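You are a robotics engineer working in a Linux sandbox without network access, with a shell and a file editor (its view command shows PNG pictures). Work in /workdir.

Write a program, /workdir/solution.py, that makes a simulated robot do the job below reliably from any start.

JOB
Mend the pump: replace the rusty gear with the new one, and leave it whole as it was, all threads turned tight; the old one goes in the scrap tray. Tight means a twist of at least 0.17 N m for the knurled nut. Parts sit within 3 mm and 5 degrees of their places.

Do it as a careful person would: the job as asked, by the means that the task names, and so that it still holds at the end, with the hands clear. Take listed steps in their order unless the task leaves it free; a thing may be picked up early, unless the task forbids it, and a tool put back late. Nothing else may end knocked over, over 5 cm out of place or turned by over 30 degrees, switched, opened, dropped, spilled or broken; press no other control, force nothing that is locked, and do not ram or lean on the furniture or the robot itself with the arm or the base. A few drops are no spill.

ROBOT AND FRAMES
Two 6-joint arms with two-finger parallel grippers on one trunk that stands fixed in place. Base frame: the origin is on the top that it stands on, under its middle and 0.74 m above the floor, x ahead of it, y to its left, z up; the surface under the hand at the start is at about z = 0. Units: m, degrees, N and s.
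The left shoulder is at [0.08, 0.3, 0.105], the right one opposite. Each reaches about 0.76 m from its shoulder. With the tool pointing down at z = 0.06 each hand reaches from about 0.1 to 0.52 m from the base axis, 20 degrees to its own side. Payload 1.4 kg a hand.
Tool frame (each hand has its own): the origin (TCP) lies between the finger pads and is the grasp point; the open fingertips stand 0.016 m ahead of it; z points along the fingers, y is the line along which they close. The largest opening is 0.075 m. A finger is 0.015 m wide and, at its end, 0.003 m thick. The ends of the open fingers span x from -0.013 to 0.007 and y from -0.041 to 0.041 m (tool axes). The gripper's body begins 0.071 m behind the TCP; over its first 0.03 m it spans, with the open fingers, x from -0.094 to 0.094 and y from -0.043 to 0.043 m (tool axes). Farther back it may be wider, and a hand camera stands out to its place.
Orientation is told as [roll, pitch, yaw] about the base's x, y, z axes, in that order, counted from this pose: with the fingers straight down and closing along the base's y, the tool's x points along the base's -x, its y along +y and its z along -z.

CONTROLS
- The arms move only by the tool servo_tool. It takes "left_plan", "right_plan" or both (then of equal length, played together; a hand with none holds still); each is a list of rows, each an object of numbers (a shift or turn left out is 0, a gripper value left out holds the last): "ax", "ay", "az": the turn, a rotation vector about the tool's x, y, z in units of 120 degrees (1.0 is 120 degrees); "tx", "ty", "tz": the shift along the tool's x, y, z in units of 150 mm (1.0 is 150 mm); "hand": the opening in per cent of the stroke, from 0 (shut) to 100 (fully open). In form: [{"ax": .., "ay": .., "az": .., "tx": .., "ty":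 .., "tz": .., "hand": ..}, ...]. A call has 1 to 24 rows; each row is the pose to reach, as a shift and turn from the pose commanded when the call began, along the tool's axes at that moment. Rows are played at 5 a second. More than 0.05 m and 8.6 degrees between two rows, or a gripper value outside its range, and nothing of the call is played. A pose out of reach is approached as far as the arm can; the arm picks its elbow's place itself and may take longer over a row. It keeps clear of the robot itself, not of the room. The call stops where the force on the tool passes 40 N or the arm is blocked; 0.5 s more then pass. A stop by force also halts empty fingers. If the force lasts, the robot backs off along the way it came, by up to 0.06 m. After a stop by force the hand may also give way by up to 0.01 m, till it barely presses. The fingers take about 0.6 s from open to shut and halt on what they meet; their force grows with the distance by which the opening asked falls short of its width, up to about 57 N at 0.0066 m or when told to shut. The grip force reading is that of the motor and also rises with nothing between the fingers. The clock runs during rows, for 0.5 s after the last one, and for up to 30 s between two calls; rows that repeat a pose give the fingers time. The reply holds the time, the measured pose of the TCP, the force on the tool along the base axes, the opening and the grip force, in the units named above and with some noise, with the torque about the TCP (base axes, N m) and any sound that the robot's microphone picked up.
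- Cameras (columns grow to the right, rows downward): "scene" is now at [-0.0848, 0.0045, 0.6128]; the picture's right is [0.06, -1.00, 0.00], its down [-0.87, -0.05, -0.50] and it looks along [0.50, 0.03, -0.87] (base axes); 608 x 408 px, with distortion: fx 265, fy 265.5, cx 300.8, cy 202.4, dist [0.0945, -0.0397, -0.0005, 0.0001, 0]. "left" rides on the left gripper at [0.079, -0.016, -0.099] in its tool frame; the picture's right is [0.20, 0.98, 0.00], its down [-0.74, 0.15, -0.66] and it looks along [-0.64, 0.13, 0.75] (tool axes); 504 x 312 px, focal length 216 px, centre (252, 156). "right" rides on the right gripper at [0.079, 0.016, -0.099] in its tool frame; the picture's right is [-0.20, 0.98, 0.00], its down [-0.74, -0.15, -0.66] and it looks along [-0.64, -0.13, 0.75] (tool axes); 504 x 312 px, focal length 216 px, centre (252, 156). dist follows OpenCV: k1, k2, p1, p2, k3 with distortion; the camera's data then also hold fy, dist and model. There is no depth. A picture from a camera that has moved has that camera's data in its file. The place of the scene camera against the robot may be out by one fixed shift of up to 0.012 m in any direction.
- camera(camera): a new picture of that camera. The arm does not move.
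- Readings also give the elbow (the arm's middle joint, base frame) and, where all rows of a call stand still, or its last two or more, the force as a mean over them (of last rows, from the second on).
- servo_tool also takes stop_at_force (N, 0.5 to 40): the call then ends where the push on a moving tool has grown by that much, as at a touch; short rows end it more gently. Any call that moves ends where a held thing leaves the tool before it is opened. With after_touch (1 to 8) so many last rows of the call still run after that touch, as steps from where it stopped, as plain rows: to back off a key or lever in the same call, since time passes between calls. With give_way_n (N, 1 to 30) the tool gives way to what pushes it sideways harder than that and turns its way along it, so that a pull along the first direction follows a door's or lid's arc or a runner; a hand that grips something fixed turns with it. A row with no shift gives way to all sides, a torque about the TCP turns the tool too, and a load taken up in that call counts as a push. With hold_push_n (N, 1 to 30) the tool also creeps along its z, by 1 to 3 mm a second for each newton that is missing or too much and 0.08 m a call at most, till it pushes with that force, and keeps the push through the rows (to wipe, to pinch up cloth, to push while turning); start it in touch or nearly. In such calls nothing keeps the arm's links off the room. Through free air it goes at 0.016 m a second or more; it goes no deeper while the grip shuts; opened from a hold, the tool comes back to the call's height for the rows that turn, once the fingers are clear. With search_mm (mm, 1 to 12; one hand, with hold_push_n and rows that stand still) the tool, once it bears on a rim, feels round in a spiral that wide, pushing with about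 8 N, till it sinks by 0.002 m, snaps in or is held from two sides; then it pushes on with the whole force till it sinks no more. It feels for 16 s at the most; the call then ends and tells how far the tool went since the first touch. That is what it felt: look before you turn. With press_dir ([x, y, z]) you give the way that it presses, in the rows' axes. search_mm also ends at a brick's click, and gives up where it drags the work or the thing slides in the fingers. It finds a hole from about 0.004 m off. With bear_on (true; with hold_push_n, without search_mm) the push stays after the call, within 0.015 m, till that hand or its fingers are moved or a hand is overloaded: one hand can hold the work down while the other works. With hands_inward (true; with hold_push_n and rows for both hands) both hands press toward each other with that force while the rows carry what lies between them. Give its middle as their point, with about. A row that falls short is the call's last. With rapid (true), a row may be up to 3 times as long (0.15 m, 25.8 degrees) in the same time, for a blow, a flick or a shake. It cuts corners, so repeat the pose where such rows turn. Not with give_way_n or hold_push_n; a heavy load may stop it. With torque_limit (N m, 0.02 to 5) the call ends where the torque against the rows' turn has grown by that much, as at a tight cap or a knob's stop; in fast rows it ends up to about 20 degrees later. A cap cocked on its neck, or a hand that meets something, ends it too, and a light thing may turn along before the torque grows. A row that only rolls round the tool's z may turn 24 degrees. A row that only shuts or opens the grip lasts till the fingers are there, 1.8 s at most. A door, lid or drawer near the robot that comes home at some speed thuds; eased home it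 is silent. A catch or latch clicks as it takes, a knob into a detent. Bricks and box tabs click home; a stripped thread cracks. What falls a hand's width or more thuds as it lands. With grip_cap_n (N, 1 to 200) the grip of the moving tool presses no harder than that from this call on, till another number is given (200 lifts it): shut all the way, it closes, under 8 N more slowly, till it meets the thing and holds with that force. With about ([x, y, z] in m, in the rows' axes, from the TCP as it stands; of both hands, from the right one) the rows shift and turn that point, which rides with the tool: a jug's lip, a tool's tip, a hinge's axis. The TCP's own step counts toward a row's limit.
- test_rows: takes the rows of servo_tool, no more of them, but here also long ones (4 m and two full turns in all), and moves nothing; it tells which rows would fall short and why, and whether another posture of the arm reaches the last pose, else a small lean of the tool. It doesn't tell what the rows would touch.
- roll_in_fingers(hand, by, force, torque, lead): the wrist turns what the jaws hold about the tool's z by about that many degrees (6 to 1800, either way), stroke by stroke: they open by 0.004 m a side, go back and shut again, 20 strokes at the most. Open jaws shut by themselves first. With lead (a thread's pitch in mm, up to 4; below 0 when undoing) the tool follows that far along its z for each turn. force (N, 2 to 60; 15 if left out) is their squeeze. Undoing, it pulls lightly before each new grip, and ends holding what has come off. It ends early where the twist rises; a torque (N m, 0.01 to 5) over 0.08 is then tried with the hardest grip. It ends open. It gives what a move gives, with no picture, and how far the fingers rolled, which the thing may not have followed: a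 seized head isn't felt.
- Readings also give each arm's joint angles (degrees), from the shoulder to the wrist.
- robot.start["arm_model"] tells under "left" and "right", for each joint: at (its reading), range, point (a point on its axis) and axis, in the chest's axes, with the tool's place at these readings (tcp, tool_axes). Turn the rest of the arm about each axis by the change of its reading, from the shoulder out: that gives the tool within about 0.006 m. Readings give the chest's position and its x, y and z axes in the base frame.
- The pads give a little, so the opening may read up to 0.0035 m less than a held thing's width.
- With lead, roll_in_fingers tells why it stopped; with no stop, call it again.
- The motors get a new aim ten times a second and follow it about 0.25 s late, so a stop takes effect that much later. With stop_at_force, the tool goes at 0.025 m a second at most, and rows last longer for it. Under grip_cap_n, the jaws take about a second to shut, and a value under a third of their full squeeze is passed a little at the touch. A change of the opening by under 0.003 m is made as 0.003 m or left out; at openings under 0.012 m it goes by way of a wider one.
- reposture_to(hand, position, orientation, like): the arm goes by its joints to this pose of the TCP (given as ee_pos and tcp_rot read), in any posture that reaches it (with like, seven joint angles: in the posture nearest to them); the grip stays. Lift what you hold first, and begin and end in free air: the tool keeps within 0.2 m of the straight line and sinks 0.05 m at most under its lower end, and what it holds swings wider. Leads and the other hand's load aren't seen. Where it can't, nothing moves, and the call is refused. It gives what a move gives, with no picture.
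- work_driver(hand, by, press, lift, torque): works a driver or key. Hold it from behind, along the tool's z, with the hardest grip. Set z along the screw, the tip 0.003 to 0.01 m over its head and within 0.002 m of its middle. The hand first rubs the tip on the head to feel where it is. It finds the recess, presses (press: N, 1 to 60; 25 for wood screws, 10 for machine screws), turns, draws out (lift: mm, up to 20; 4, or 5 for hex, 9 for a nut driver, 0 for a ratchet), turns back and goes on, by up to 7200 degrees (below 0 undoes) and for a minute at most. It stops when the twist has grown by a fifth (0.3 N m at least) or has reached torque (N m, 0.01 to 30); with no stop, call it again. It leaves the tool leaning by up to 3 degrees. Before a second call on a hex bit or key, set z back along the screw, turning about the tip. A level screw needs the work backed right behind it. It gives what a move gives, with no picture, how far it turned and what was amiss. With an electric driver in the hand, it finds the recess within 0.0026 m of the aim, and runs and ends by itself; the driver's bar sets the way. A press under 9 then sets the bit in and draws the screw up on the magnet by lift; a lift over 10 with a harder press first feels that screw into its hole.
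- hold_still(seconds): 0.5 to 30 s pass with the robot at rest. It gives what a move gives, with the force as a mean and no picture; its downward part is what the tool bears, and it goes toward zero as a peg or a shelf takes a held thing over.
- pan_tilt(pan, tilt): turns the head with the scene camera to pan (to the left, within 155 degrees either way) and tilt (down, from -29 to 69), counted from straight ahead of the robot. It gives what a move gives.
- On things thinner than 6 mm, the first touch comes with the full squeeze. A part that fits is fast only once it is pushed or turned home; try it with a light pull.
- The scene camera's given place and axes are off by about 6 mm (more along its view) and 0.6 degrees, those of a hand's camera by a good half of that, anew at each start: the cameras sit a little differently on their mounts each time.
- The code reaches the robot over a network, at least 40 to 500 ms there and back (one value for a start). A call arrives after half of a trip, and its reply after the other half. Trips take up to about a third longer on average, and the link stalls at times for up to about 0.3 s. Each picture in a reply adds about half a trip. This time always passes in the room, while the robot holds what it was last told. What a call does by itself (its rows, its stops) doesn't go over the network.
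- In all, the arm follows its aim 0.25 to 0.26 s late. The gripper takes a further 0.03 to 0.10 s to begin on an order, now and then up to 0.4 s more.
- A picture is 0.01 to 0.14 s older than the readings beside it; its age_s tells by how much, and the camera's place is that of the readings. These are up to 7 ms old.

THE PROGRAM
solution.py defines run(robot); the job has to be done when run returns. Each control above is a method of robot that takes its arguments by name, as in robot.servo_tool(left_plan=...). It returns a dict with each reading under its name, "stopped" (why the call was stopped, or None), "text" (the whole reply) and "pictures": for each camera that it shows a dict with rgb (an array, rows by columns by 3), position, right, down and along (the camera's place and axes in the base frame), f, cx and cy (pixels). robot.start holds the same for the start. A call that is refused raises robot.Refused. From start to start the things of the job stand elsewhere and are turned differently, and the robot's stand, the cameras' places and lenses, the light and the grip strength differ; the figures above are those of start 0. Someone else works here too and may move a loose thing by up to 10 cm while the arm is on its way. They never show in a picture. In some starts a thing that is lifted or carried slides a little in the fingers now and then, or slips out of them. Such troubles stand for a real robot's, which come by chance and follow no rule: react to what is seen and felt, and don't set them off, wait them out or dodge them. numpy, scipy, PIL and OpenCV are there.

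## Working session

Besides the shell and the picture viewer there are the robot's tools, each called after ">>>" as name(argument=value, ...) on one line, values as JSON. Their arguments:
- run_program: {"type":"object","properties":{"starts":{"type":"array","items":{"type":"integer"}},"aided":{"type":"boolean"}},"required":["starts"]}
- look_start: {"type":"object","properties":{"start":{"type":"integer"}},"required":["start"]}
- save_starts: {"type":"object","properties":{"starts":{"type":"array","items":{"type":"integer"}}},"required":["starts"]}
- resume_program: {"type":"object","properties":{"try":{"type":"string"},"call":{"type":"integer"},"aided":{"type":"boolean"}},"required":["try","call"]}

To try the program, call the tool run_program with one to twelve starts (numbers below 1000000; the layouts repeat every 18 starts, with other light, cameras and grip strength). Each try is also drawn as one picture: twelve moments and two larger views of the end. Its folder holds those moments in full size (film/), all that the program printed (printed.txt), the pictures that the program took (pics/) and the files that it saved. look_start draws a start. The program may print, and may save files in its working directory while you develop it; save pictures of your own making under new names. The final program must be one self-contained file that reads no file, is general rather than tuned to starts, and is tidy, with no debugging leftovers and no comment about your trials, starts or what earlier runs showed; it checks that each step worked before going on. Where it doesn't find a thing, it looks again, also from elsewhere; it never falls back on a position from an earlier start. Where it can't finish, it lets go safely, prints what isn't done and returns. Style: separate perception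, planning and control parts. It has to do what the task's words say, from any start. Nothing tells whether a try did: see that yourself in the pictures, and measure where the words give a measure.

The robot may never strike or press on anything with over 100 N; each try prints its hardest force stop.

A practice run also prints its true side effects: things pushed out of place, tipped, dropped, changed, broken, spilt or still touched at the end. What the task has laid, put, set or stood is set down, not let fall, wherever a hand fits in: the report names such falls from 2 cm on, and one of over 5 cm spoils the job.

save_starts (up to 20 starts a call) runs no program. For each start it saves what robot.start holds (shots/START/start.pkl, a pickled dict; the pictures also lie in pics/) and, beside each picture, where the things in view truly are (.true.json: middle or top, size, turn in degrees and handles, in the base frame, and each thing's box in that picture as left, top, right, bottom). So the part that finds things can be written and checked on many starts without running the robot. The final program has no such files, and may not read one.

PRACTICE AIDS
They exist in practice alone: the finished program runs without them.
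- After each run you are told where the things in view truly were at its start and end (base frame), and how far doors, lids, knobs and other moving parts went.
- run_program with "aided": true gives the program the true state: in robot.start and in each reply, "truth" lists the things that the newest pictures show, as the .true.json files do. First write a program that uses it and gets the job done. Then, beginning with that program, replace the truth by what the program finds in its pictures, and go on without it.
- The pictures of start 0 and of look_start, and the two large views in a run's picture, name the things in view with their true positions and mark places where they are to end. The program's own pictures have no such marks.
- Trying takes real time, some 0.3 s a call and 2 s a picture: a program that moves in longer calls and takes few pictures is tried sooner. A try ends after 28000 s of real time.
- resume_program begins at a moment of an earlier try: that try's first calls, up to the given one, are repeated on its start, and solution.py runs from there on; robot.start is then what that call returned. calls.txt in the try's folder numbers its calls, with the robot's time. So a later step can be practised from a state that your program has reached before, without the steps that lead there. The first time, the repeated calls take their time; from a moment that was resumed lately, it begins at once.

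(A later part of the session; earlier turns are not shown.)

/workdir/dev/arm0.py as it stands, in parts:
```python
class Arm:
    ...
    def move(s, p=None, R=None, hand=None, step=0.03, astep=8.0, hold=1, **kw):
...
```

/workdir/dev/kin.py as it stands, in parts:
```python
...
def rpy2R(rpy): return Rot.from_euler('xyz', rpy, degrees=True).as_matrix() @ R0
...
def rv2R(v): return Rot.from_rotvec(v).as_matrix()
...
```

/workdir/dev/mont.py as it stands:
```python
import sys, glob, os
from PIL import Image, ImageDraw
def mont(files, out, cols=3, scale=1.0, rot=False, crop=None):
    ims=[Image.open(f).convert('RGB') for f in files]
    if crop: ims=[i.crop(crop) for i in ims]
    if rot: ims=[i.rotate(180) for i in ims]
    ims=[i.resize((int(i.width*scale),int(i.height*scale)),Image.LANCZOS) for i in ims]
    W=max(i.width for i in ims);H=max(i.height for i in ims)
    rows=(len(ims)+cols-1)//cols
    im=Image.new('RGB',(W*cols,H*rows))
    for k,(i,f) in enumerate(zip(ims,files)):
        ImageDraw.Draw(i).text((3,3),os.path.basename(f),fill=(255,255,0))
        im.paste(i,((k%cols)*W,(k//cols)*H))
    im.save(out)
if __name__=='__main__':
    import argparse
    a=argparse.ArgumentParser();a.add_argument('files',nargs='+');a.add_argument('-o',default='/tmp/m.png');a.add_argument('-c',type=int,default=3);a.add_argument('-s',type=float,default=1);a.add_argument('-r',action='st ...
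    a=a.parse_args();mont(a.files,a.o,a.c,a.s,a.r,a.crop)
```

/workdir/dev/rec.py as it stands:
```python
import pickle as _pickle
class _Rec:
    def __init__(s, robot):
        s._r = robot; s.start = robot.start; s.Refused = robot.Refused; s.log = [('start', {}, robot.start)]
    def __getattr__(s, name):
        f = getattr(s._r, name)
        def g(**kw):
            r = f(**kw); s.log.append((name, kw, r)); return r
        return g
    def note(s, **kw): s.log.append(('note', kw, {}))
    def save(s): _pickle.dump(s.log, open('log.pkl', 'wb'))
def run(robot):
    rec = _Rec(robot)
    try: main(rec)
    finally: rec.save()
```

```bash
cd /workdir/runs/003_start2; ls; head -52 printed.txt | cut -c1-190 | sed 's/o 0.075 0.[01]//' ; cd pics;  python3 /workdir/dev/mont.py $(ls *_left.png | tail -n +2 | head -24) -r -c 4 -s 1 -o /tmp/a.png
```

```text
calls.txt
film
film.png
log.pkl
pics
printed.txt
solution.py
 cmd [0.38  0.15  0.125] [-0. -5.  0.] meas [0.3799 0.1515 0.1255] [-0.6, -5.0, -0.2] F [-8.9, 4.9, -3.6] M [-0.11, -0.04, -0.06]  dq [ 0.44  0.31 -0.31  0.21  0.57  0.66] t 3.0
 cmd [0.4   0.15  0.125] [ -0. -10.   0.] meas [0.3966 0.1508 0.1247] [-0.2, -9.1, 0.1] F [-3.2, 1.8, -1.4] M [-0.03, 0.06, 0.03]  dq [ 0.14  0.03 -0.1  -0.66  0.48 -0.08] t 4.1
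 cmd [0.34  0.15  0.125] [ -0. -10.   0.] meas [0.3412 0.151  0.1237] [-0.1, -9.1, -0.1] F [4.7, -0.7, 2.2] M [-0.05, 0.07, -0.06]  dq [ 0.49 -0.9   0.8  -0.63  0.52  0.54] t 5.3
 cmd [0.36  0.19  0.125] [ 0. -5.  0.] meas [0.359 0.191 0.125] [0.2, -5.6, 0.5] F [-8.7, 1.0, -4.2] M [0.07, -0.15, 0.1]  dq [-0.03  0.84 -0.99  0.7  -0.42 -0.5 ] t 6.6
 cmd [0.36  0.11  0.125] [ -0. -10.   0.] meas [0.356  0.1123 0.1257] [-0.2, -9.3, -0.1] F [-4.1, 3.3, -1.9] M [0.01, 0.04, -0.06]  dq [ 0.24  0.56 -0.69 -0.36  0.65  0.35] t 8.1
 cmd [0.36  0.13  0.125] [ -0.  -5. -30.] meas [0.3585 0.1301 0.1257] [0.4, -5.2, -29.8] F [-2.5, 1.8, -1.1] M [0.0, -0.07, 0.03]  dq [-0.33  0.53 -0.6   0.27 -0.44 -0.43] t 9.8
 cmd [0.36  0.13  0.125] [  0.  -5. -60.] meas [0.3639 0.1313 0.1252] [0.6, -5.3, -59.2] F [4.2, -1.3, 1.6] M [0.08, -0.06, 0.03]  dq [ 0.34 -0.08  0.16  0.5  -0.46 -0.47] t 11.4
 cmd [0.34  0.11  0.125] [  0.  -5. -90.] meas [0.3438 0.1098 0.1225] [0.2, -4.6, -89.2] F [4.6, -1.8, 2.1] M [0.01, -0.08, 0.03]  dq [ 0.17 -0.83  0.53  0.31 -0.54 -0.72] t 13.1
 cmd [0.34  0.13  0.125] [  0.   0. -90.] meas [0.3403 0.126  0.1224] [-0.3, -0.4, -89.9] F [4.3, -3.4, 1.2] M [-0.09, 0.0, 0.05]  dq [-0.21 -0.59  0.35  0.34  0.5  -0.31] t 14.2
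 cmd [0.34  0.15  0.125] [  0.   0. -90.] meas [0.3375 0.1474 0.1236] [-0.7, 0.0, -90.0] F [4.1, -3.7, 2.0] M [0.0, 0.06, 0.03]  dq [-0.38 -0.38  0.23 -0.36  0.5  -0.38] t 15.3
 cmd [0.34  0.19  0.125] [  0.   0. -90.] meas [0.3384 0.187  0.1236] [-0.8, 0.0, -90.0] F [4.1, -3.2, 1.8] M [-0.02, 0.07, 0.08]  dq [-0.39 -0.68  0.51 -0.53  0.4  -0.39] t 16.5
 cmd [0.3   0.15  0.125] [  0.   0. -90.] meas [0.2999 0.1485 0.1231] [-0.8, 0.0, -90.3] F [3.9, -1.5, 1.6] M [-0.02, 0.06, -0.04]  dq [ 0.05 -0.58  0.21 -0.23  0.5   0.35] t 17.8
 cmd [0.38  0.15  0.125] [  0.   0. -90.] meas [0.3777 0.1481 0.1251] [0.2, -0.6, -90.0] F [-5.5, 2.0, -2.5] M [-0.07, -0.04, 0.03]  dq [-0.27  0.75 -0.96  0.7   0.4  -0.27] t 19.
 cmd [0.31  0.12  0.125] [   0.    0. -120.] meas [0.3114 0.1193 0.1233] [-0.8, -0.3, -119.1] F [3.1, -2.9, 2.6] M [-0.01, 0.07, 0.07]  dq [ 0.33 -1.17  0.96 -0.59  0.5  -0.47] t 
 cmd [0.31  0.15  0.125] [  0.   0. -60.] meas [0.3068 0.1498 0.1241] [-0.2, 0.0, -60.7] F [-3.7, 2.2, -1.5] M [-0.03, 0.05, -0.03]  dq [-0.34  0.49 -0.88  0.28  0.2   0.36] t 23.
 cmd [0.34  0.15  0.125] [-0. -5.  0.] meas [0.3377 0.1489 0.1243] [-0.2, -4.5, -0.6] F [-3.5, 1.3, -2.8] M [-0.04, 0.01, -0.04]  dq [-0.13  0.04 -0.2  -0.14  0.47  0.48] t 25.9
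 cmd [0.34  0.18  0.125] [ 0. -5. 40.] meas [0.3418 0.1778 0.1236] [-0.2, -4.6, 39.3] F [4.6, -1.6, 2.0] M [-0.04, 0.02, -0.06]  dq [-0.01 -0.66  0.34  0.3   0.56  0.69] t 27.8
 cmd [0.34  0.19  0.125] [ 0.  0. 75.] meas [0.3429 0.1889 0.1229] [0.1, -0.4, 74.3] F [1.7, -0.7, 0.6] M [0.01, -0.06, -0.07]  dq [-0.36 -0.86  0.56  0.31 -0.4   0.34] t 29.6
 cmd [0.34  0.15  0.125] [ 0. -5. -0.] meas [0.336  0.1527 0.1257] [-0.1, -4.4, 0.8] F [-4.0, 1.6, -1.5] M [0.02, 0.04, 0.03]  dq [ 0.37  0.64 -0.6  -0.54  0.27 -0.42] t 32.5
 cmd [0.26  0.15  0.125] [ 0. -5. -0.] meas [0.2597 0.1499 0.124 ] [-0.2, -4.3, 0.0] F [4.3, -1.2, 2.7] M [-0.06, 0.05, -0.04]  dq [ 0.28 -0.39  0.   -0.2   0.53  0.28] t 34.0
 cmd [0.25 0.15 0.05] [  0. -20.  -0.] meas [0.2499 0.1504 0.049 ] [0.0, -19.2, -0.1] F [1.9, -1.8, 2.6] M [0.05, 0.11, -0.01]  dq [ 0.38 -0.56  0.24 -0.21  0.58  0.33] t 35.5
 cmd [0.25 0.18 0.04] [  0. -30.  -0.] meas [0.2501 0.1793 0.0403] [-0.3, -29.5, 0.2] F [1.0, -1.7, 1.7] M [-0.04, 0.1, -0.02]  dq [ 0.22 -0.33  0.37 -0.22  0.49 -0.07] t 36.7
 cmd [0.25  0.15  0.125] [-0. -5.  0.] meas [0.2494 0.1518 0.1247] [0.4, -5.3, 0.1] F [-4.1, 2.1, -3.2] M [0.02, -0.09, 0.03]  dq [-0.04  0.42 -0.47  0.11 -0.48 -0.14] t 38.4
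 cmd [0.34  0.15  0.125] [ 0. -5. -0.] meas [0.3394 0.1509 0.1251] [0.3, -5.5, 0.2] F [-4.5, 1.8, -3.0] M [0.01, -0.07, 0.06]  dq [-0.13  0.44 -0.5   0.26 -0.53 -0.32] t 40.1
0 cmd [0.341 0.15  0.125] [ 0. -5. -0.] meas [0.3408 0.1504 0.1253] [0.3, -5.5, 0.2] F [-5.4, 1.0, -2.6] M [-0.04, -0.06, 0.03]  dq [-0.21  0.34 -0.26  0.21 -0.53 -0.39] t 41.1
0 cmd [0.342 0.15  0.125] [ 0. -5. -0.] meas [0.342  0.1499 0.1254] [0.4, -5.5, 0.2] F [-4.9, 0.6, -1.7] M [0.0, -0.09, 0.05]  dq [-0.28  0.24 -0.12  0.16 -0.54 -0.46] t 42.1
0 cmd [0.343 0.15  0.125] [ 0. -5. -0.] meas [0.3421 0.1499 0.1255] [0.3, -5.5, 0.2] F [-4.9, 0.5, -1.5] M [0.03, -0.07, 0.02]  dq [-0.35  0.45 -0.37  0.22 -0.54 -0.53] t 43.1
0 cmd [0.344 0.15  0.125] [ 0. -5. -0.] meas [0.3434 0.1493 0.1256] [0.4, -5.4, 0.2] F [-4.1, 1.9, -2.1] M [0.05, -0.04, 0.07]  dq [-0.42  0.35 -0.23  0.17 -0.55 -0.51] t 44.1
0 cmd [0.346 0.15  0.125] [ 0. -5. -0.] meas [0.3442 0.15   0.1254] [0.4, -5.4, 0.2] F [-5.4, 0.8, -3.2] M [0.0, -0.09, 0.05]  dq [-0.36  0.56 -0.56  0.18 -0.56 -0.55] t 45.0
0 cmd [0.348 0.15  0.125] [ 0. -5. -0.] meas [0.3475 0.1503 0.1257] [0.3, -5.6, 0.2] F [-1.5, 0.1, -0.5] M [0.04, 0.0, 0.03]  dq [-0.2   0.47 -0.38  0.29 -0.57 -0.39] t 46.0
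0 cmd [0.35  0.15  0.125] [ 0. -5. -0.] meas [0.3495 0.1507 0.1254] [0.4, -5.4, 0.1] F [-4.7, 2.4, -2.5] M [0.04, -0.04, 0.07] o 0.075 0.2 dq [-0.24  0.38 -0.32  0.21 -0.58 -0.33] t 47.0
0 cmd [0.349 0.15  0.125] [ 0. -5. -0.] meas [0.3494 0.1506 0.1254] [0.4, -5.4, 0.1] F [-3.6, 1.2, -2.1] M [0.02, -0.05, 0.04]  dq [-0.17  0.17 -0.05  0.05 -0.58 -0.26] t 48.0
0 cmd [0.348 0.15  0.125] [ 0. -5. -0.] meas [0.3493 0.1503 0.1255] [0.4, -5.4, 0.1] F [-2.8, 0.8, -0.6] M [0.04, -0.05, 0.02] o 0.075 0.2 dq [-0.1  -0.03  0.22 -0.01 -0.57 -0.19] t 48.9
0 cmd [0.347 0.15  0.125] [ 0. -5. -0.] meas [0.3492 0.1503 0.1255] [0.4, -5.4, 0.1] F [0.1, -0.9, -0.1] M [0.05, -0.05, 0.01]  dq [-0.13 -0.24  0.48 -0.07 -0.56 -0.12] t 49.9
0 cmd [0.346 0.15  0.125] [ 0. -5. -0.] meas [0.3491 0.1504 0.1255] [0.4, -5.4, 0.1] F [2.7, -2.4, 0.8] M [0.02, 0.0, 0.01]  dq [ 0.04 -0.44  0.74 -0.02 -0.56 -0.05] t 50.9
0 cmd [0.344 0.15  0.125] [ 0. -5. -0.] meas [0.3482 0.1504 0.1247] [0.5, -5.2, 0.0] F [3.8, -1.7, 1.5] M [0.07, -0.03, 0.03]  dq [ 0.08 -0.85  0.97 -0.13 -0.55  0.09] t 51.8
0 cmd [0.342 0.15  0.125] [ 0. -5. -0.] meas [0.3452 0.1508 0.1226] [0.7, -4.8, -0.1] F [4.9, -1.7, 2.0] M [0.04, -0.01, -0.04]  dq [ 0.12 -1.06  0.88 -0.24 -0.54  0.14] t 52.8
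0 cmd [0.34  0.15  0.125] [ 0. -5. -0.] meas [0.3425 0.1518 0.1226] [0.8, -4.6, -0.1] F [4.5, -1.3, 1.3] M [0.05, 0.01, -0.06]  dq [ 0.17 -0.96  0.7  -0.34 -0.53  0.28] t 53.8
1 cmd [0.34  0.151 0.125] [ 0. -5. -0.] meas [0.3422 0.1523 0.1229] [0.8, -4.6, -0.1] F [4.1, -1.9, 0.3] M [0.06, 0.04, -0.05]  dq [ 0.12 -0.96  0.72 -0.37 -0.54  0.13] t 54.8
1 cmd [0.34  0.152 0.125] [ 0. -5. -0.] meas [0.3416 0.1529 0.1226] [0.8, -4.5, 0.0] F [4.5, -1.2, 2.0] M [0.05, 0.02, 0.0] o 0.075 0.2 dq [-0.03 -0.96  0.65 -0.4  -0.55 -0.02] t 55.7
1 cmd [0.34  0.153 0.125] [ 0. -5. -0.] meas [0.3407 0.1542 0.1221] [0.9, -4.5, 0.0] F [5.2, -3.0, 2.0] M [0.09, 0.02, -0.01]  dq [-0.08 -0.86  0.37 -0.43 -0.56 -0.07] t 56.7
1 cmd [0.34  0.154 0.125] [ 0. -5. -0.] meas [0.3406 0.1546 0.1217] [0.9, -4.4, 0.1] F [4.0, -2.5, 1.8] M [0.09, 0.03, 0.01]  dq [-0.14 -0.86  0.29 -0.36 -0.57 -0.22] t 57.7
1 cmd [0.34  0.156 0.125] [ 0. -5. -0.] meas [0.3407 0.1562 0.1226] [0.8, -4.5, 0.1] F [4.6, -2.6, 1.2] M [0.07, 0.02, 0.08]  dq [-0.14 -0.85  0.44 -0.42 -0.6  -0.32] t 58.6
1 cmd [0.34  0.158 0.125] [ 0. -5. -0.] meas [0.3414 0.1576 0.1231] [0.8, -4.6, 0.2] F [4.2, -3.0, 1.7] M [0.07, 0.04, 0.07]  dq [-0.25 -0.95  0.68 -0.48 -0.62 -0.43] t 59.6
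1 cmd [0.34  0.16  0.125] [ 0. -5. -0.] meas [0.3402 0.1599 0.1228] [0.9, -4.5, 0.2] F [4.7, -3.7, 1.7] M [0.07, 0.03, 0.06]  dq [-0.25 -0.73  0.51 -0.44 -0.65 -0.43] t 60.6
1 cmd [0.34  0.159 0.125] [ 0. -5. -0.] meas [0.34   0.1596 0.1228] [0.9, -4.5, 0.1] F [3.9, -2.4, 1.9] M [0.1, 0.01, 0.03]  dq [-0.2  -0.64  0.4  -0.41 -0.63 -0.28] t 61.6
1 cmd [0.34  0.158 0.125] [ 0. -5. -0.] meas [0.34   0.1596 0.1228] [0.9, -4.5, 0.1] F [3.9, -2.0, 1.8] M [0.04, -0.01, 0.0]  dq [-0.05 -0.55  0.28 -0.38 -0.62 -0.13] t 62.6
1 cmd [0.34  0.157 0.125] [ 0. -5. -0.] meas [0.3397 0.1591 0.123 ] [0.9, -4.5, 0.0] F [1.1, -0.8, -0.9] M [0.1, -0.02, 0.01]  dq [ 0.01 -0.55  0.16 -0.45 -0.61 -0.08] t 63.6
1 cmd [0.34  0.156 0.125] [ 0. -5. -0.] meas [0.3395 0.1585 0.123 ] [0.8, -4.5, -0.1] F [2.1, 0.3, -1.2] M [0.04, -0.02, -0.04]  dq [ 0.06 -0.35  0.04 -0.32 -0.6   0.08] t 64.5
1 cmd [0.34  0.154 0.125] [ 0. -5. -0.] meas [0.3391 0.1572 0.123 ] [0.8, -4.5, -0.1] F [0.7, 1.4, -1.7] M [0.05, -0.01, -0.05]  dq [ 0.16 -0.26 -0.21 -0.36 -0.57  0.18] t 65.5
1 cmd [0.34  0.152 0.125] [ 0. -5. -0.] meas [0.3383 0.1558 0.123 ] [0.8, -4.6, -0.1] F [-2.9, 2.2, -2.5] M [0.04, -0.03, -0.07]  dq [ 0.17 -0.06 -0.45 -0.3  -0.55  0.28] t 66.5
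1 cmd [0.34  0.15  0.125] [ 0. -5. -0.] meas [0.3389 0.1536 0.1241] [0.7, -4.8, -0.1] F [-3.6, 3.2, -3.2] M [0.05, -0.03, -0.1]  dq [ 0.17  0.14 -0.4  -0.24 -0.53  0.28] t 67.5
```

View /tmp/a.png

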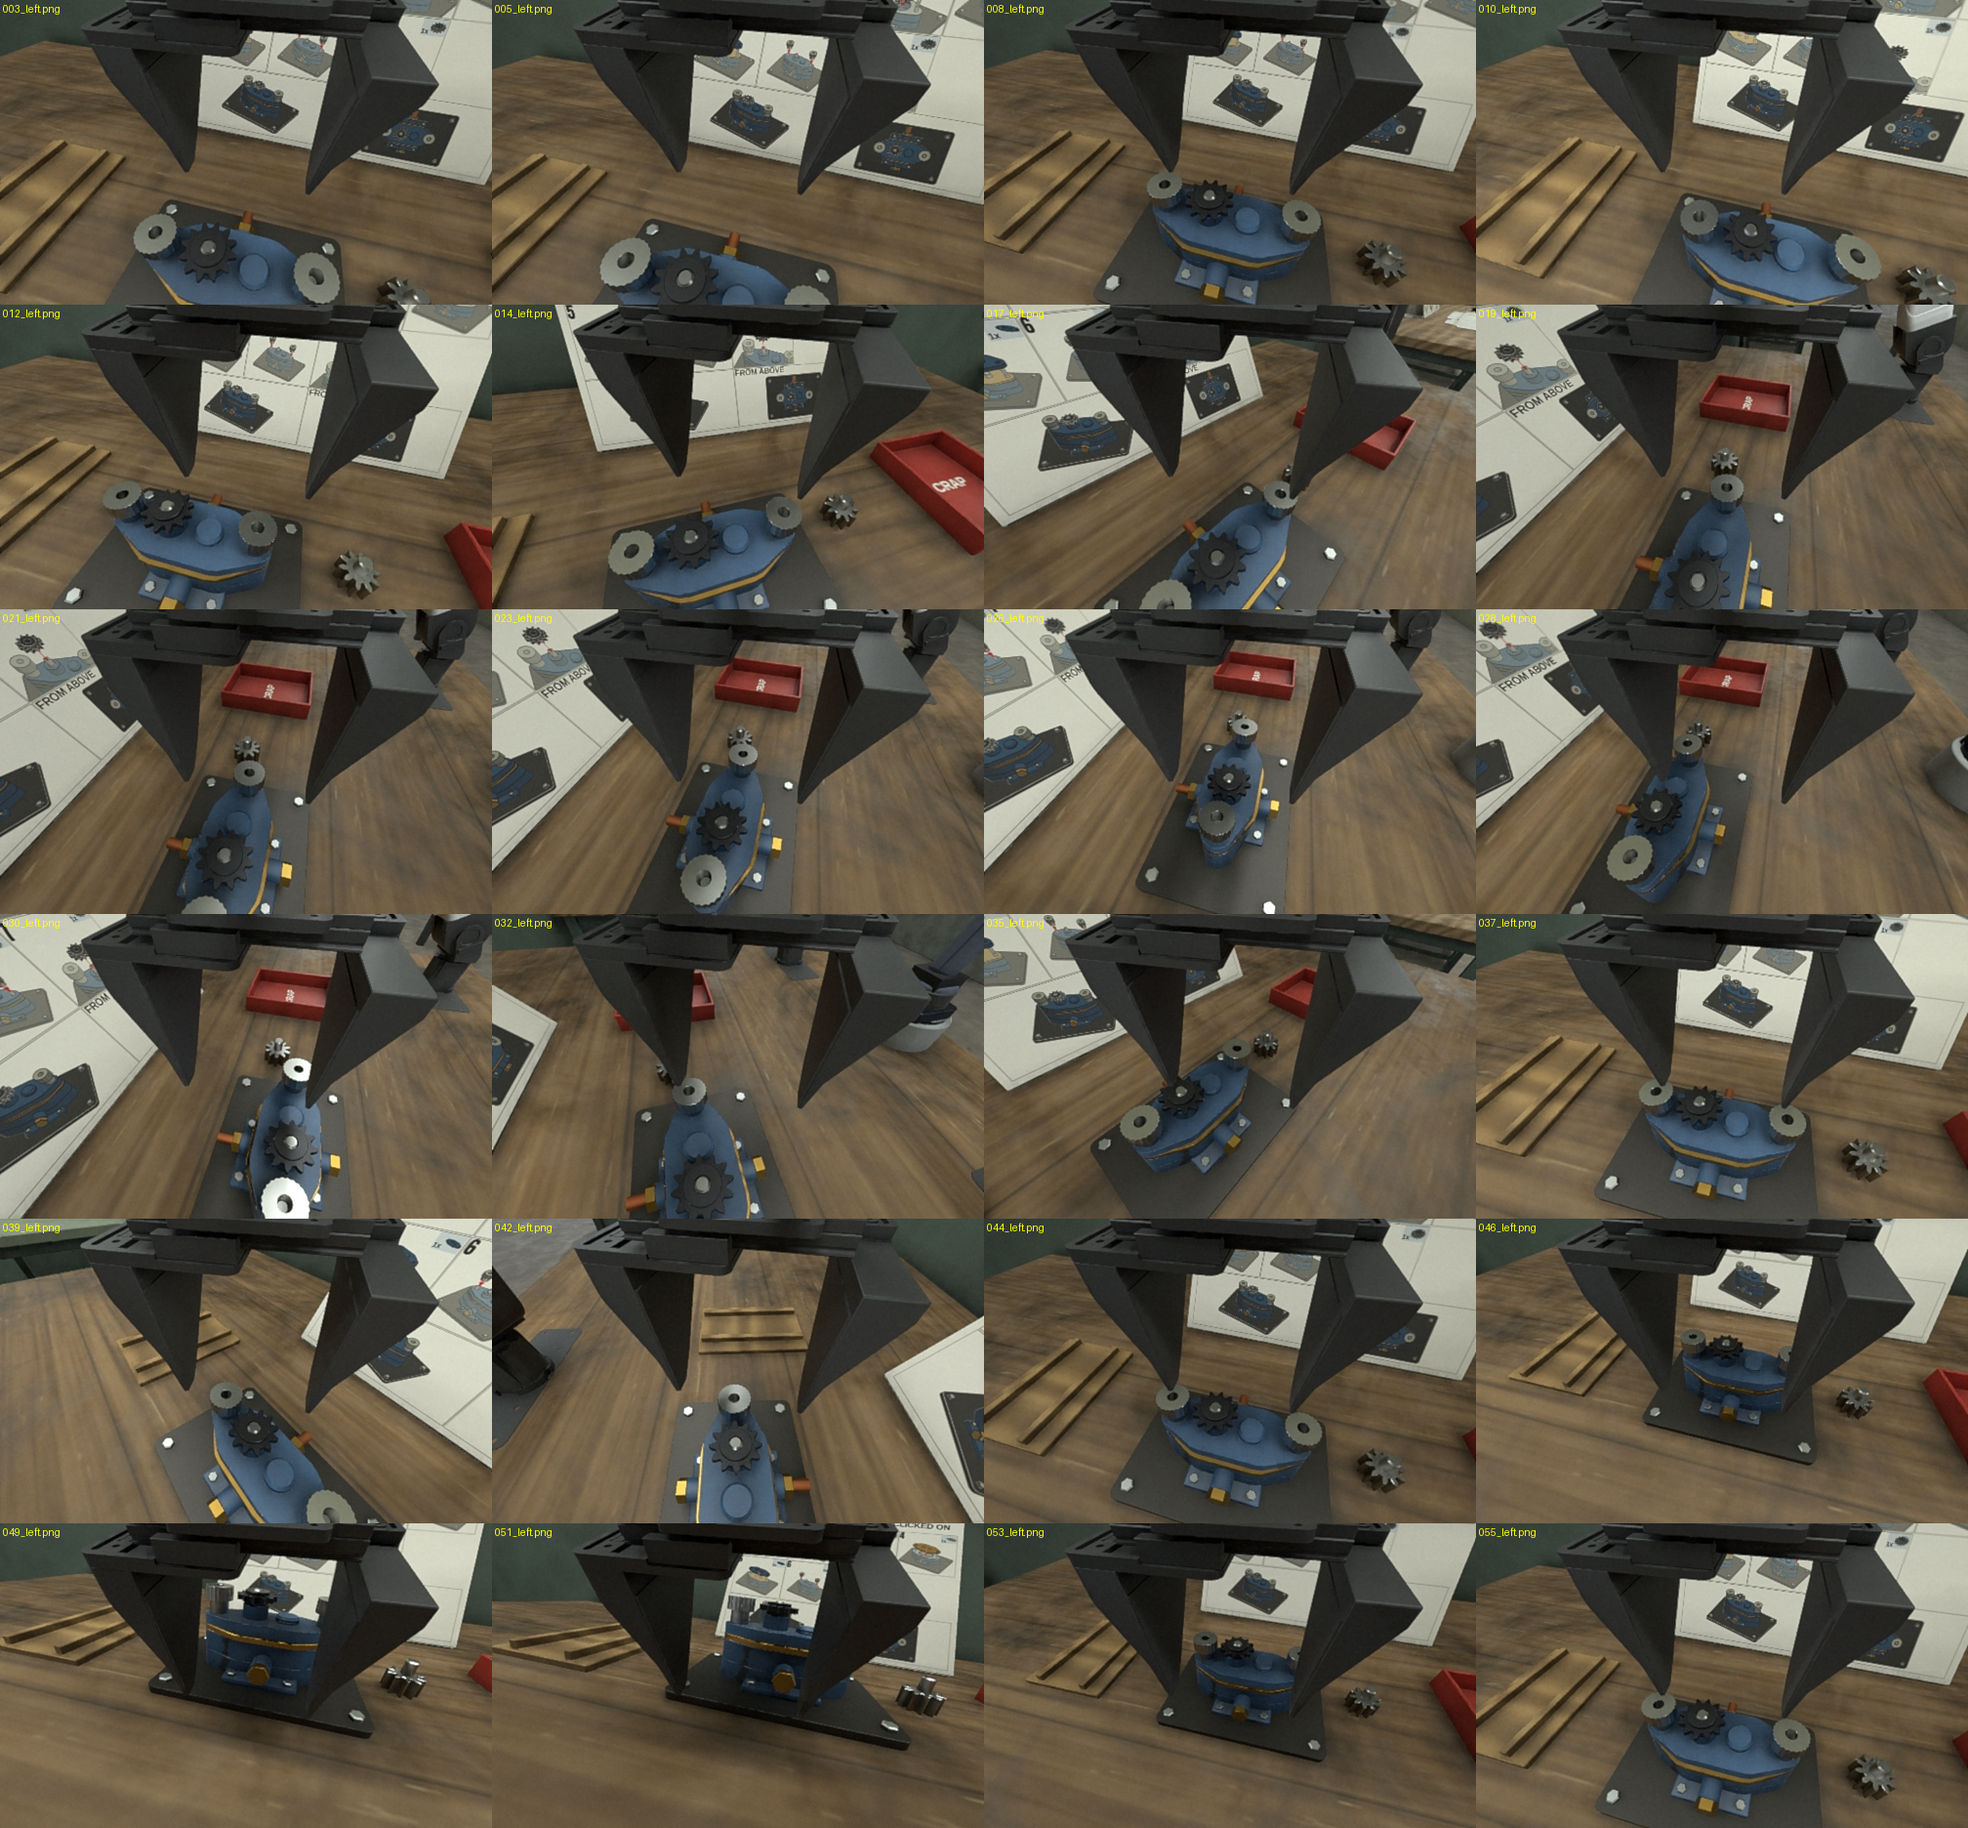

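```bash
cd /workdir/runs/003_start2/pics; python3 - <<'EOF'
from PIL import Image
import numpy as np
def z(f,box,s=4,g=0.7):
    im=Image.open(f).rotate(180).crop(box); a=(np.array(im)/255.)**g*255
    return Image.fromarray(a.astype('uint8')).resize((im.width*s,im.height*s),Image.BICUBIC)
ims=[z('049_left.png',(140,45,450,225),3),z('051_left.png',(180,55,490,235),3),z('037_left.png',(110,132,420,312),3),z('026_left.png',(100,110,410,312),3)]
im=Image.new('RGB',(1860,1146))
for k,i in enumerate(ims): im.paste(i,((k%2)*930,(k//2)*540))
im.save('/tmp/a.png')
EOF
```

```text
(no output)
```

View /tmp/a.png

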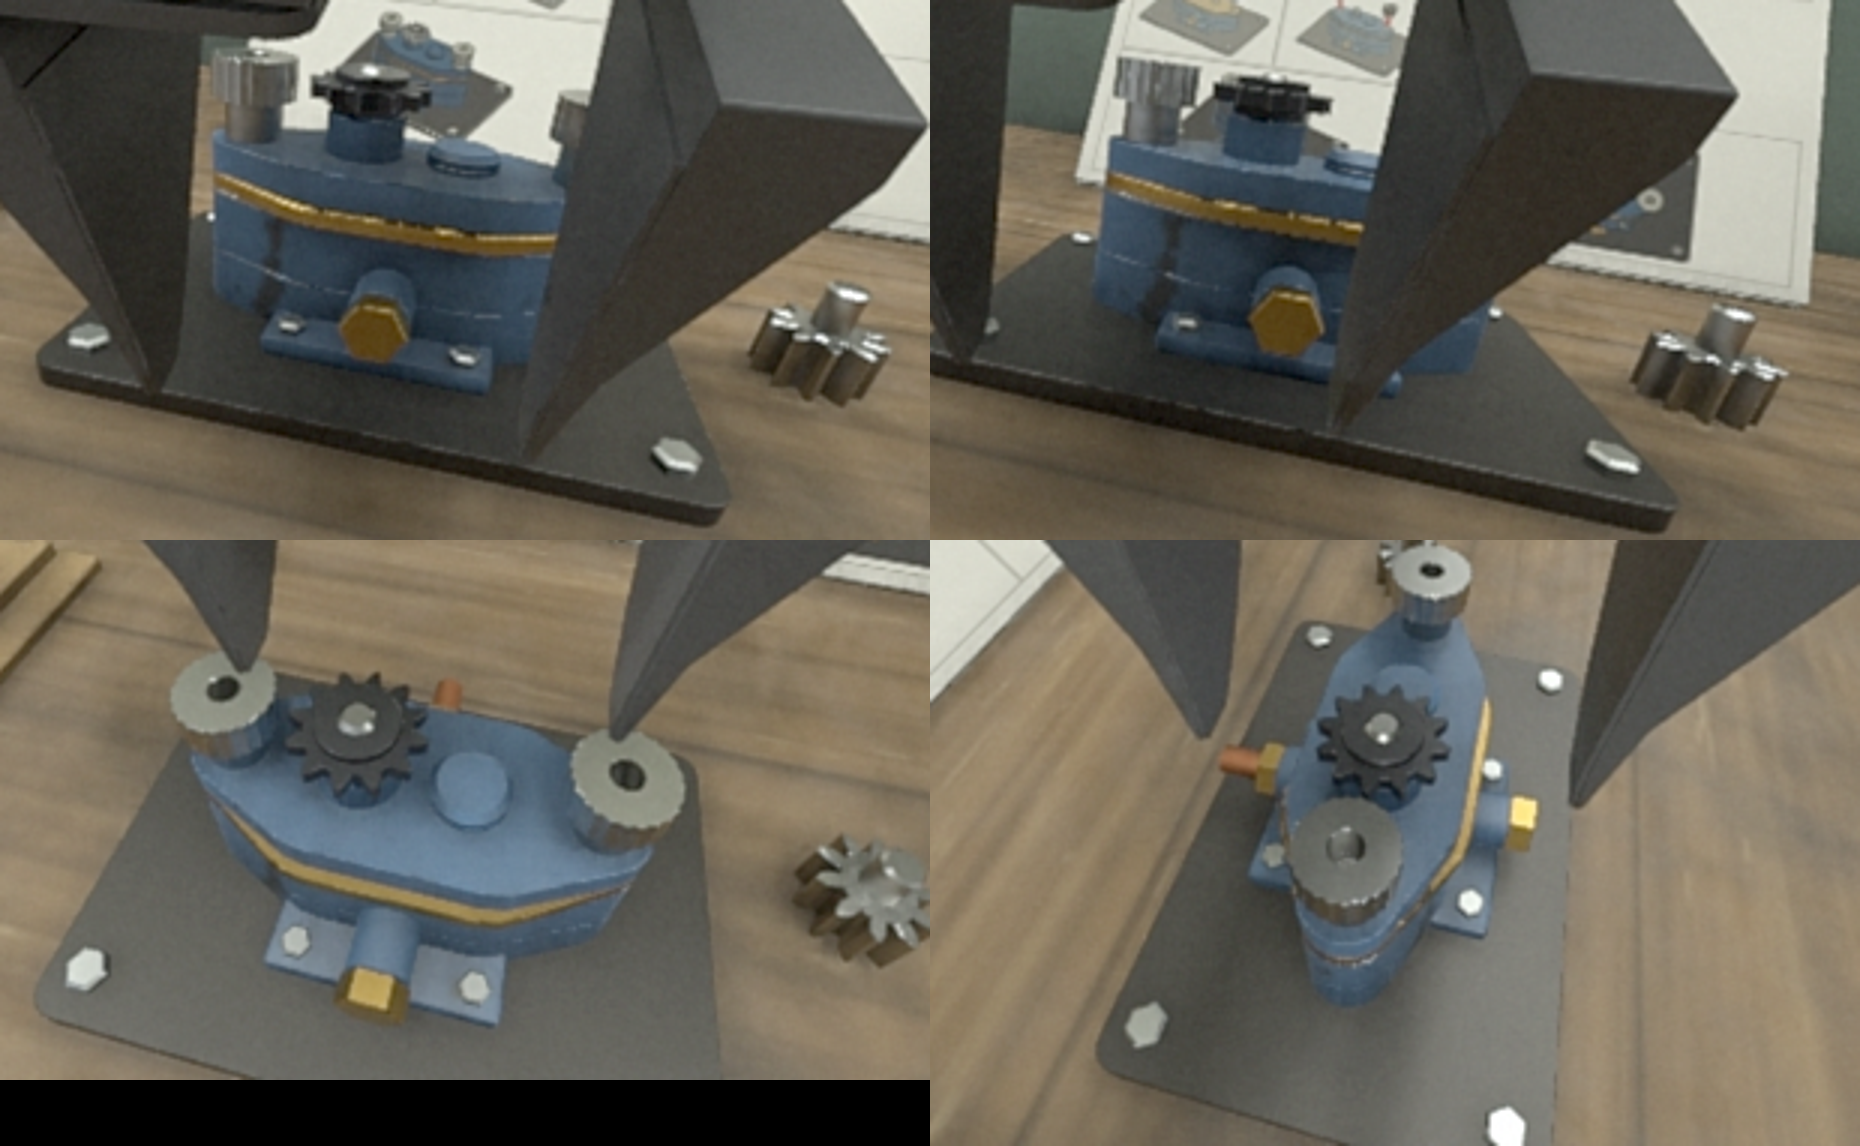

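```bash
cd /workdir; cat > dev/util.py <<'EOF'
import pickle, numpy as np, cv2, sys
sys.path.insert(0,'/workdir/dev')
from kin import *
np.set_printoptions(suppress=True,precision=4,linewidth=170)
def load(run):
    log=pickle.load(open(f'/workdir/runs/{run}/log.pkl','rb')); out=[]; last=log[0][2]; cmd={}; tag=None
    for name,kw,r in log[1:]:
        if name=='note':
            if 'p' in kw and 'side' in kw: cmd[kw['side']]=(kw['p'],kw['R'])
            if 'tag' in kw: tag=kw['tag']
        elif name=='camera':
            out.append(dict(pic=r['pictures'][kw['camera']],cam=kw['camera'],r=last,cmd=dict(cmd),truth=r.get('truth'),tag=tag))
        elif 'left_ee_pos' in r: last=r
    return log[0][2],out
def camT(pic):
    T=np.eye(4);T[:3,:3]=Rot.from_matrix(np.array([pic['right'],pic['down'],pic['along']]).T).as_matrix();T[:3,3]=pic['position'];return T
EOF
cat > /tmp/t.py <<'EOF'
import sys; sys.path.insert(0,'/workdir/dev')
from util import *
from scipy.optimize import least_squares
st,V=load('003_start2')
# view index: 037->15, 026->10, 049->20, 051->21
def un(pt,off,crop): return np.array([504-((pt[0]-off[0])/3+crop[0]),312-((pt[1]-off[1])/3+crop[1])])
names=['bx','by','bz','fx','fy','fz','Fx','Fy','Fz','zb','px','pz']
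x0=[.05,.07,.01,.035,.02,.018,.04,.03,.015,.065,.05,.03]
def pts(p):
    bx,by,bz,fx,fy,fz,Fx,Fy,Fz,zb,px,pz=p
    return dict(bnl=(-bx,by,bz),bnr=(-bx,-by,bz),bfl=(bx,by,bz),bfr=(bx,-by,bz),fnl=(-fx,fy,fz),fnr=(-fx,-fy,fz),ffl=(fx,fy,fz),nl=(0,.05,.085),nr=(0,-.05,.085),sh=(0,.015,.086),ib=(0,-.015,zb),Fl=(-Fx,Fy,Fz),Fr=(-Fx,-Fy,Fz),plug=(-px,0,pz))
obs={15:((0,540),(110,132),dict(bnl=(87,969),fnl=(296,941),fnr=(474,987),nl=(222,688),nr=(627,775),sh=(357,717),ib=(472,787),Fl=(265,958),Fr=(499,1013))),
10:((930,540),(100,110),dict(bfl=(1146,1025),bnl=(1506,1127),bfr=(1319,636),bnr=(1550,680),fnl=(1470,902),fnr=(1492,769),ffl=(1273,855),nl=(1346,846),nr=(1431,570),sh=(1382,727),Fl=(1486,932))),
20:((0,0),(140,45),dict(bnl=(88,335),bnr=(676,454),fnl=(290,323),fnr=(464,355),nl=(254,55),sh=(371,69),ib=(464,151),Fl=(263,334),Fr=(490,374),plug=(373,332))),
21:((930,0),(180,55),dict(bnr=(1613,454),bfl=(1082,236),fnl=(1186,322),sh=(1275,76),plug=(1286,325),Fl=(1157,332)))}
c=np.array([.34,.15,0])
def res(x):
    P=pts(x[:12]);r=[]
    for k,(v,(off,crop,o)) in enumerate(obs.items()):
        T=camT(V[v]['pic']);d=x[12+6*k:18+6*k];R=rv2R(d[3:])@T[:3,:3];t=T[:3,3]+d[:3]
        for n,pt in o.items():
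            X=R.T@(np.array(P[n])+c-t);r+=list(X[:2]/X[2]*216.2+[252,156]-un(pt,off,crop))
    return np.array(r)
s=least_squares(res,np.r_[x0,np.zeros(24)])
print(dict(zip(names,(s.x[:12]*1000).round(1))),s.fun.std())
for k in range(4): d=s.x[12+6*k:18+6*k];print(d[:3]*1000,np.degrees(d[3:]))
ims=[]
for k,z in [(0,.061),(0,.008),(1,.061),(1,.008)]:
    v=list(obs)[k];T=camT(V[v]['pic']);d=s.x[12+6*k:18+6*k];R=rv2R(d[3:])@T[:3,:3];t=T[:3,3]+d[:3]
    yy,xx=np.meshgrid(np.linspace(.09,-.09,901),np.linspace(.07,-.07,701))
    X=(np.stack([xx,yy,xx*0+z],-1)+c-t)@R;uv=(X[...,:2]/X[...,2:]*216.2+[251.5,155.5]).astype('f4')
    im=cv2.remap(((V[v]['pic']['rgb']/255.)**.7*255).astype('u1'),uv[...,0],uv[...,1],cv2.INTER_CUBIC)
    for i in range(0,901,50): im[::4,i]=(255,255,0) if i!=450 else (255,0,0)
    for i in range(0,701,50): im[i,::4]=(255,255,0) if i!=350 else (255,0,0)
    ims.append(im)
cv2.imwrite('/tmp/a.png',np.vstack([np.hstack(ims[:2]),np.hstack(ims[2:])])[...,::-1])
EOF
python3 /tmp/t.py
```

```text
{'bx': np.float64(51.8), 'by': np.float64(81.8), 'bz': np.float64(12.0), 'fx': np.float64(33.3), 'fy': np.float64(26.0), 'fz': np.float64(17.6), 'Fx': np.float64(38.6), 'Fy': np.float64(33.4), 'Fz': np.float64(15.6), 'zb': np.float64(65.8), 'px': np.float64(45.8), 'pz': np.float64(27.2)} 0.36425119946214185
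[3.861  0.9322 0.9619] [-1.617   1.3788  1.0495]
[-4.2242 -1.7553 -3.8466] [-0.8147  0.4549  1.8462]
[3.7493 0.137  1.5178] [-1.2251  1.438   1.491 ]
[3.4342 0.7933 0.9362] [-1.4277  1.1447  0.5163]
```

View /tmp/a.png

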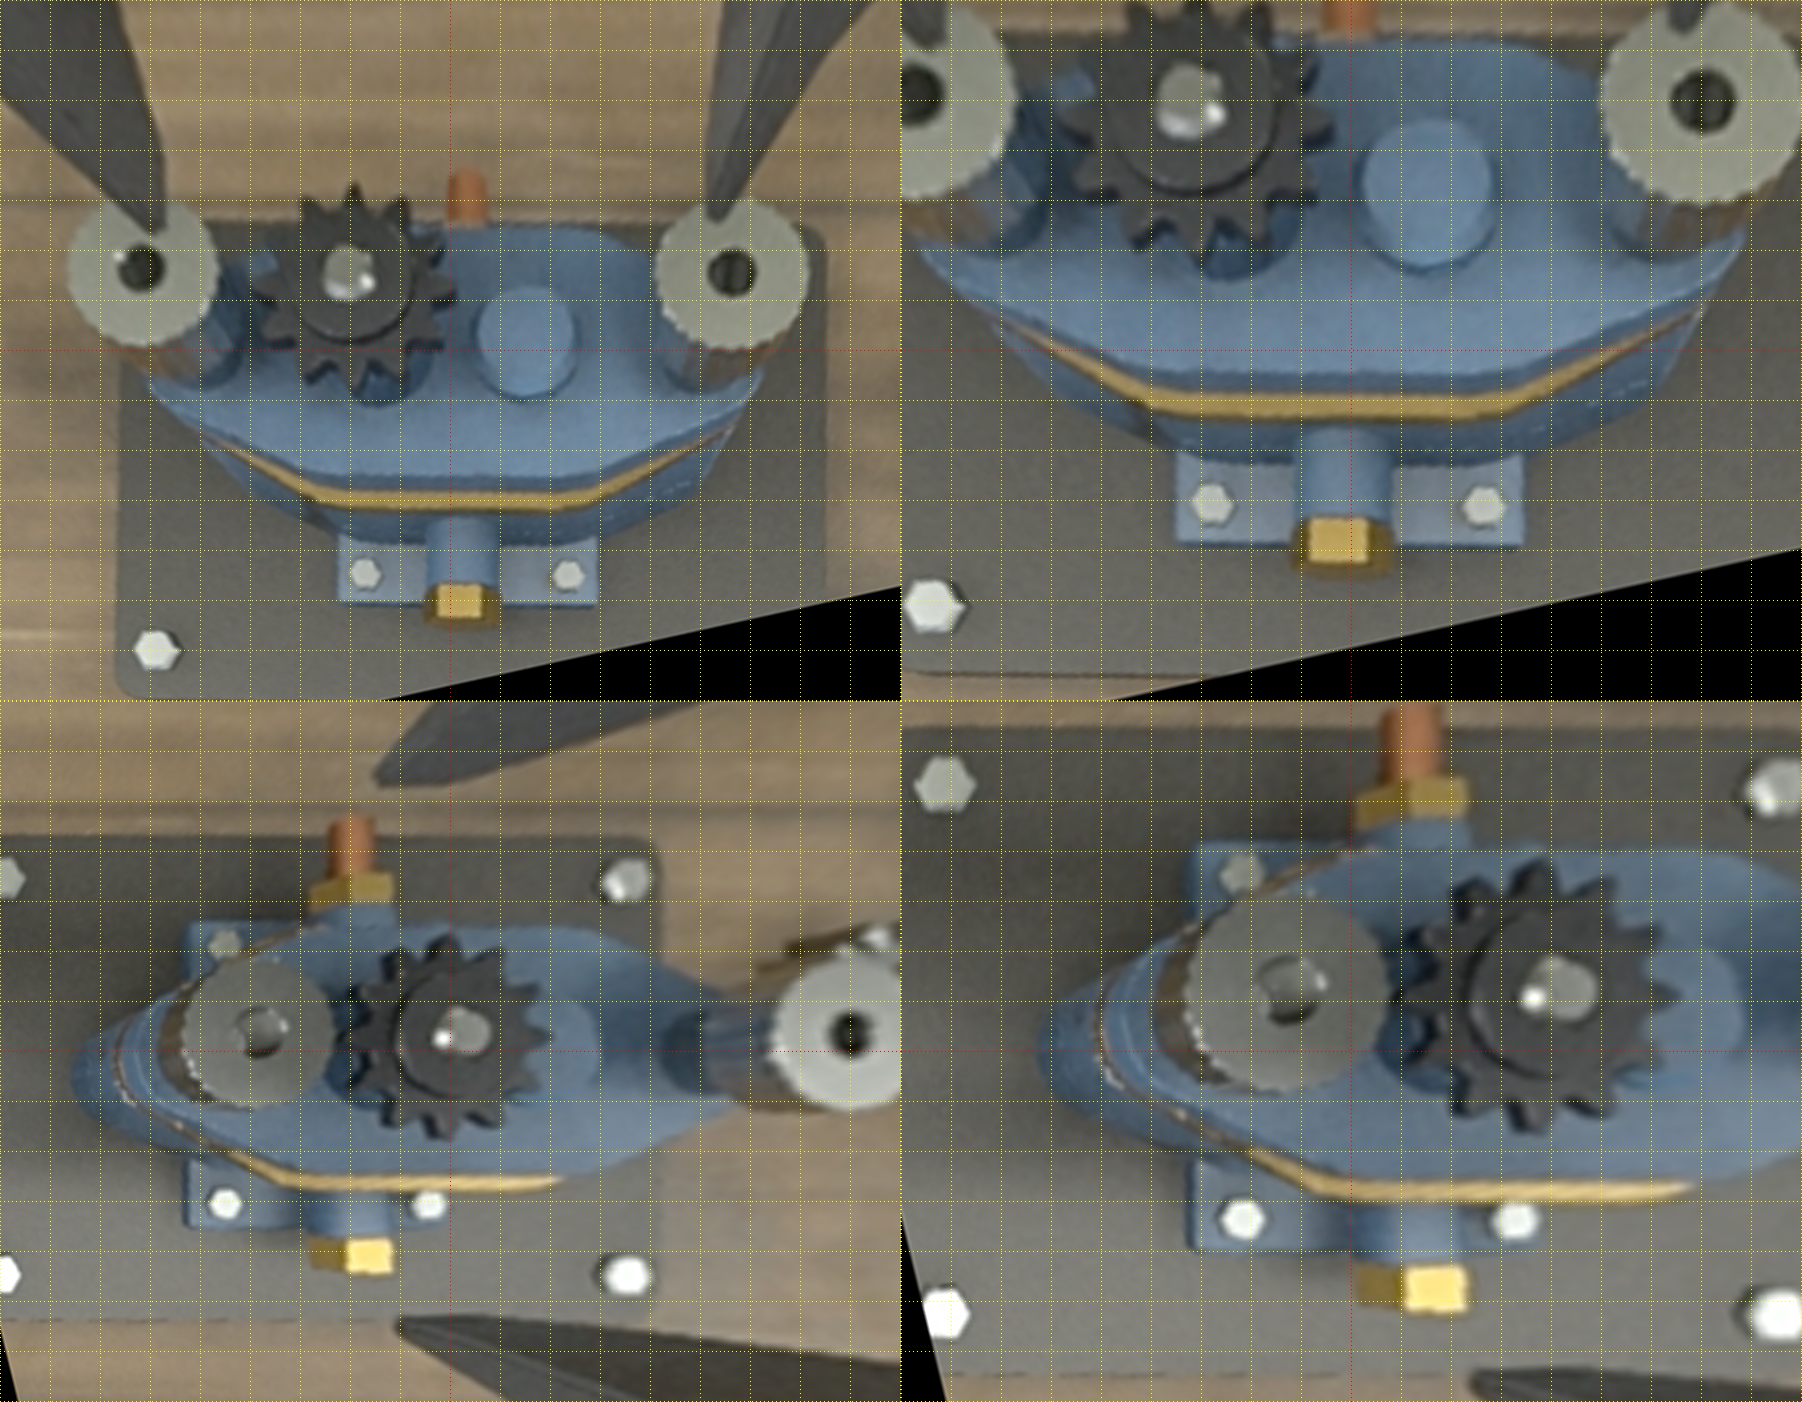

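```bash
cd /workdir; cat dev/kin.py dev/arm0.py dev/rec.py > solution.py; cat >> solution.py <<'EOF'
np.set_printoptions(suppress=True, linewidth=200)
def main(robot):
    L = Arm(robot, 'left'); Rr = Arm(robot, 'right')
    L.move([0.25,0.36,0.10], rpy2R([0,10,-70]))
    Rr.move([0.25,-0.30,0.10], rpy2R([0,10,0]))
    for A in (L, Rr):
        for h in [100, 75, 50, 30, 0]:
            A.move(hand=h, hold=3); robot.camera(camera=A.side)
    print(L.r['left_opening'], L.r['left_finger_force'])
EOF
python3 - <<'EOF'
import cv2, numpy as np
ims=[]
for s in [0,1,2,3,4,5]:
    im=cv2.imread(f'/workdir/shots/{s}/pics/000_right.png')[100:200,160:350]
    im=cv2.resize(((im/255.)**.7*255).astype('u1'),None,fx=3,fy=3,interpolation=cv2.INTER_CUBIC)
    im[::30,::3]=255; im[::3,::30]=255; ims.append(im)
cv2.imwrite('/tmp/a.png',np.vstack([np.hstack(ims[:3]),np.hstack(ims[3:])]))
EOF
```

```text
(no output)
```

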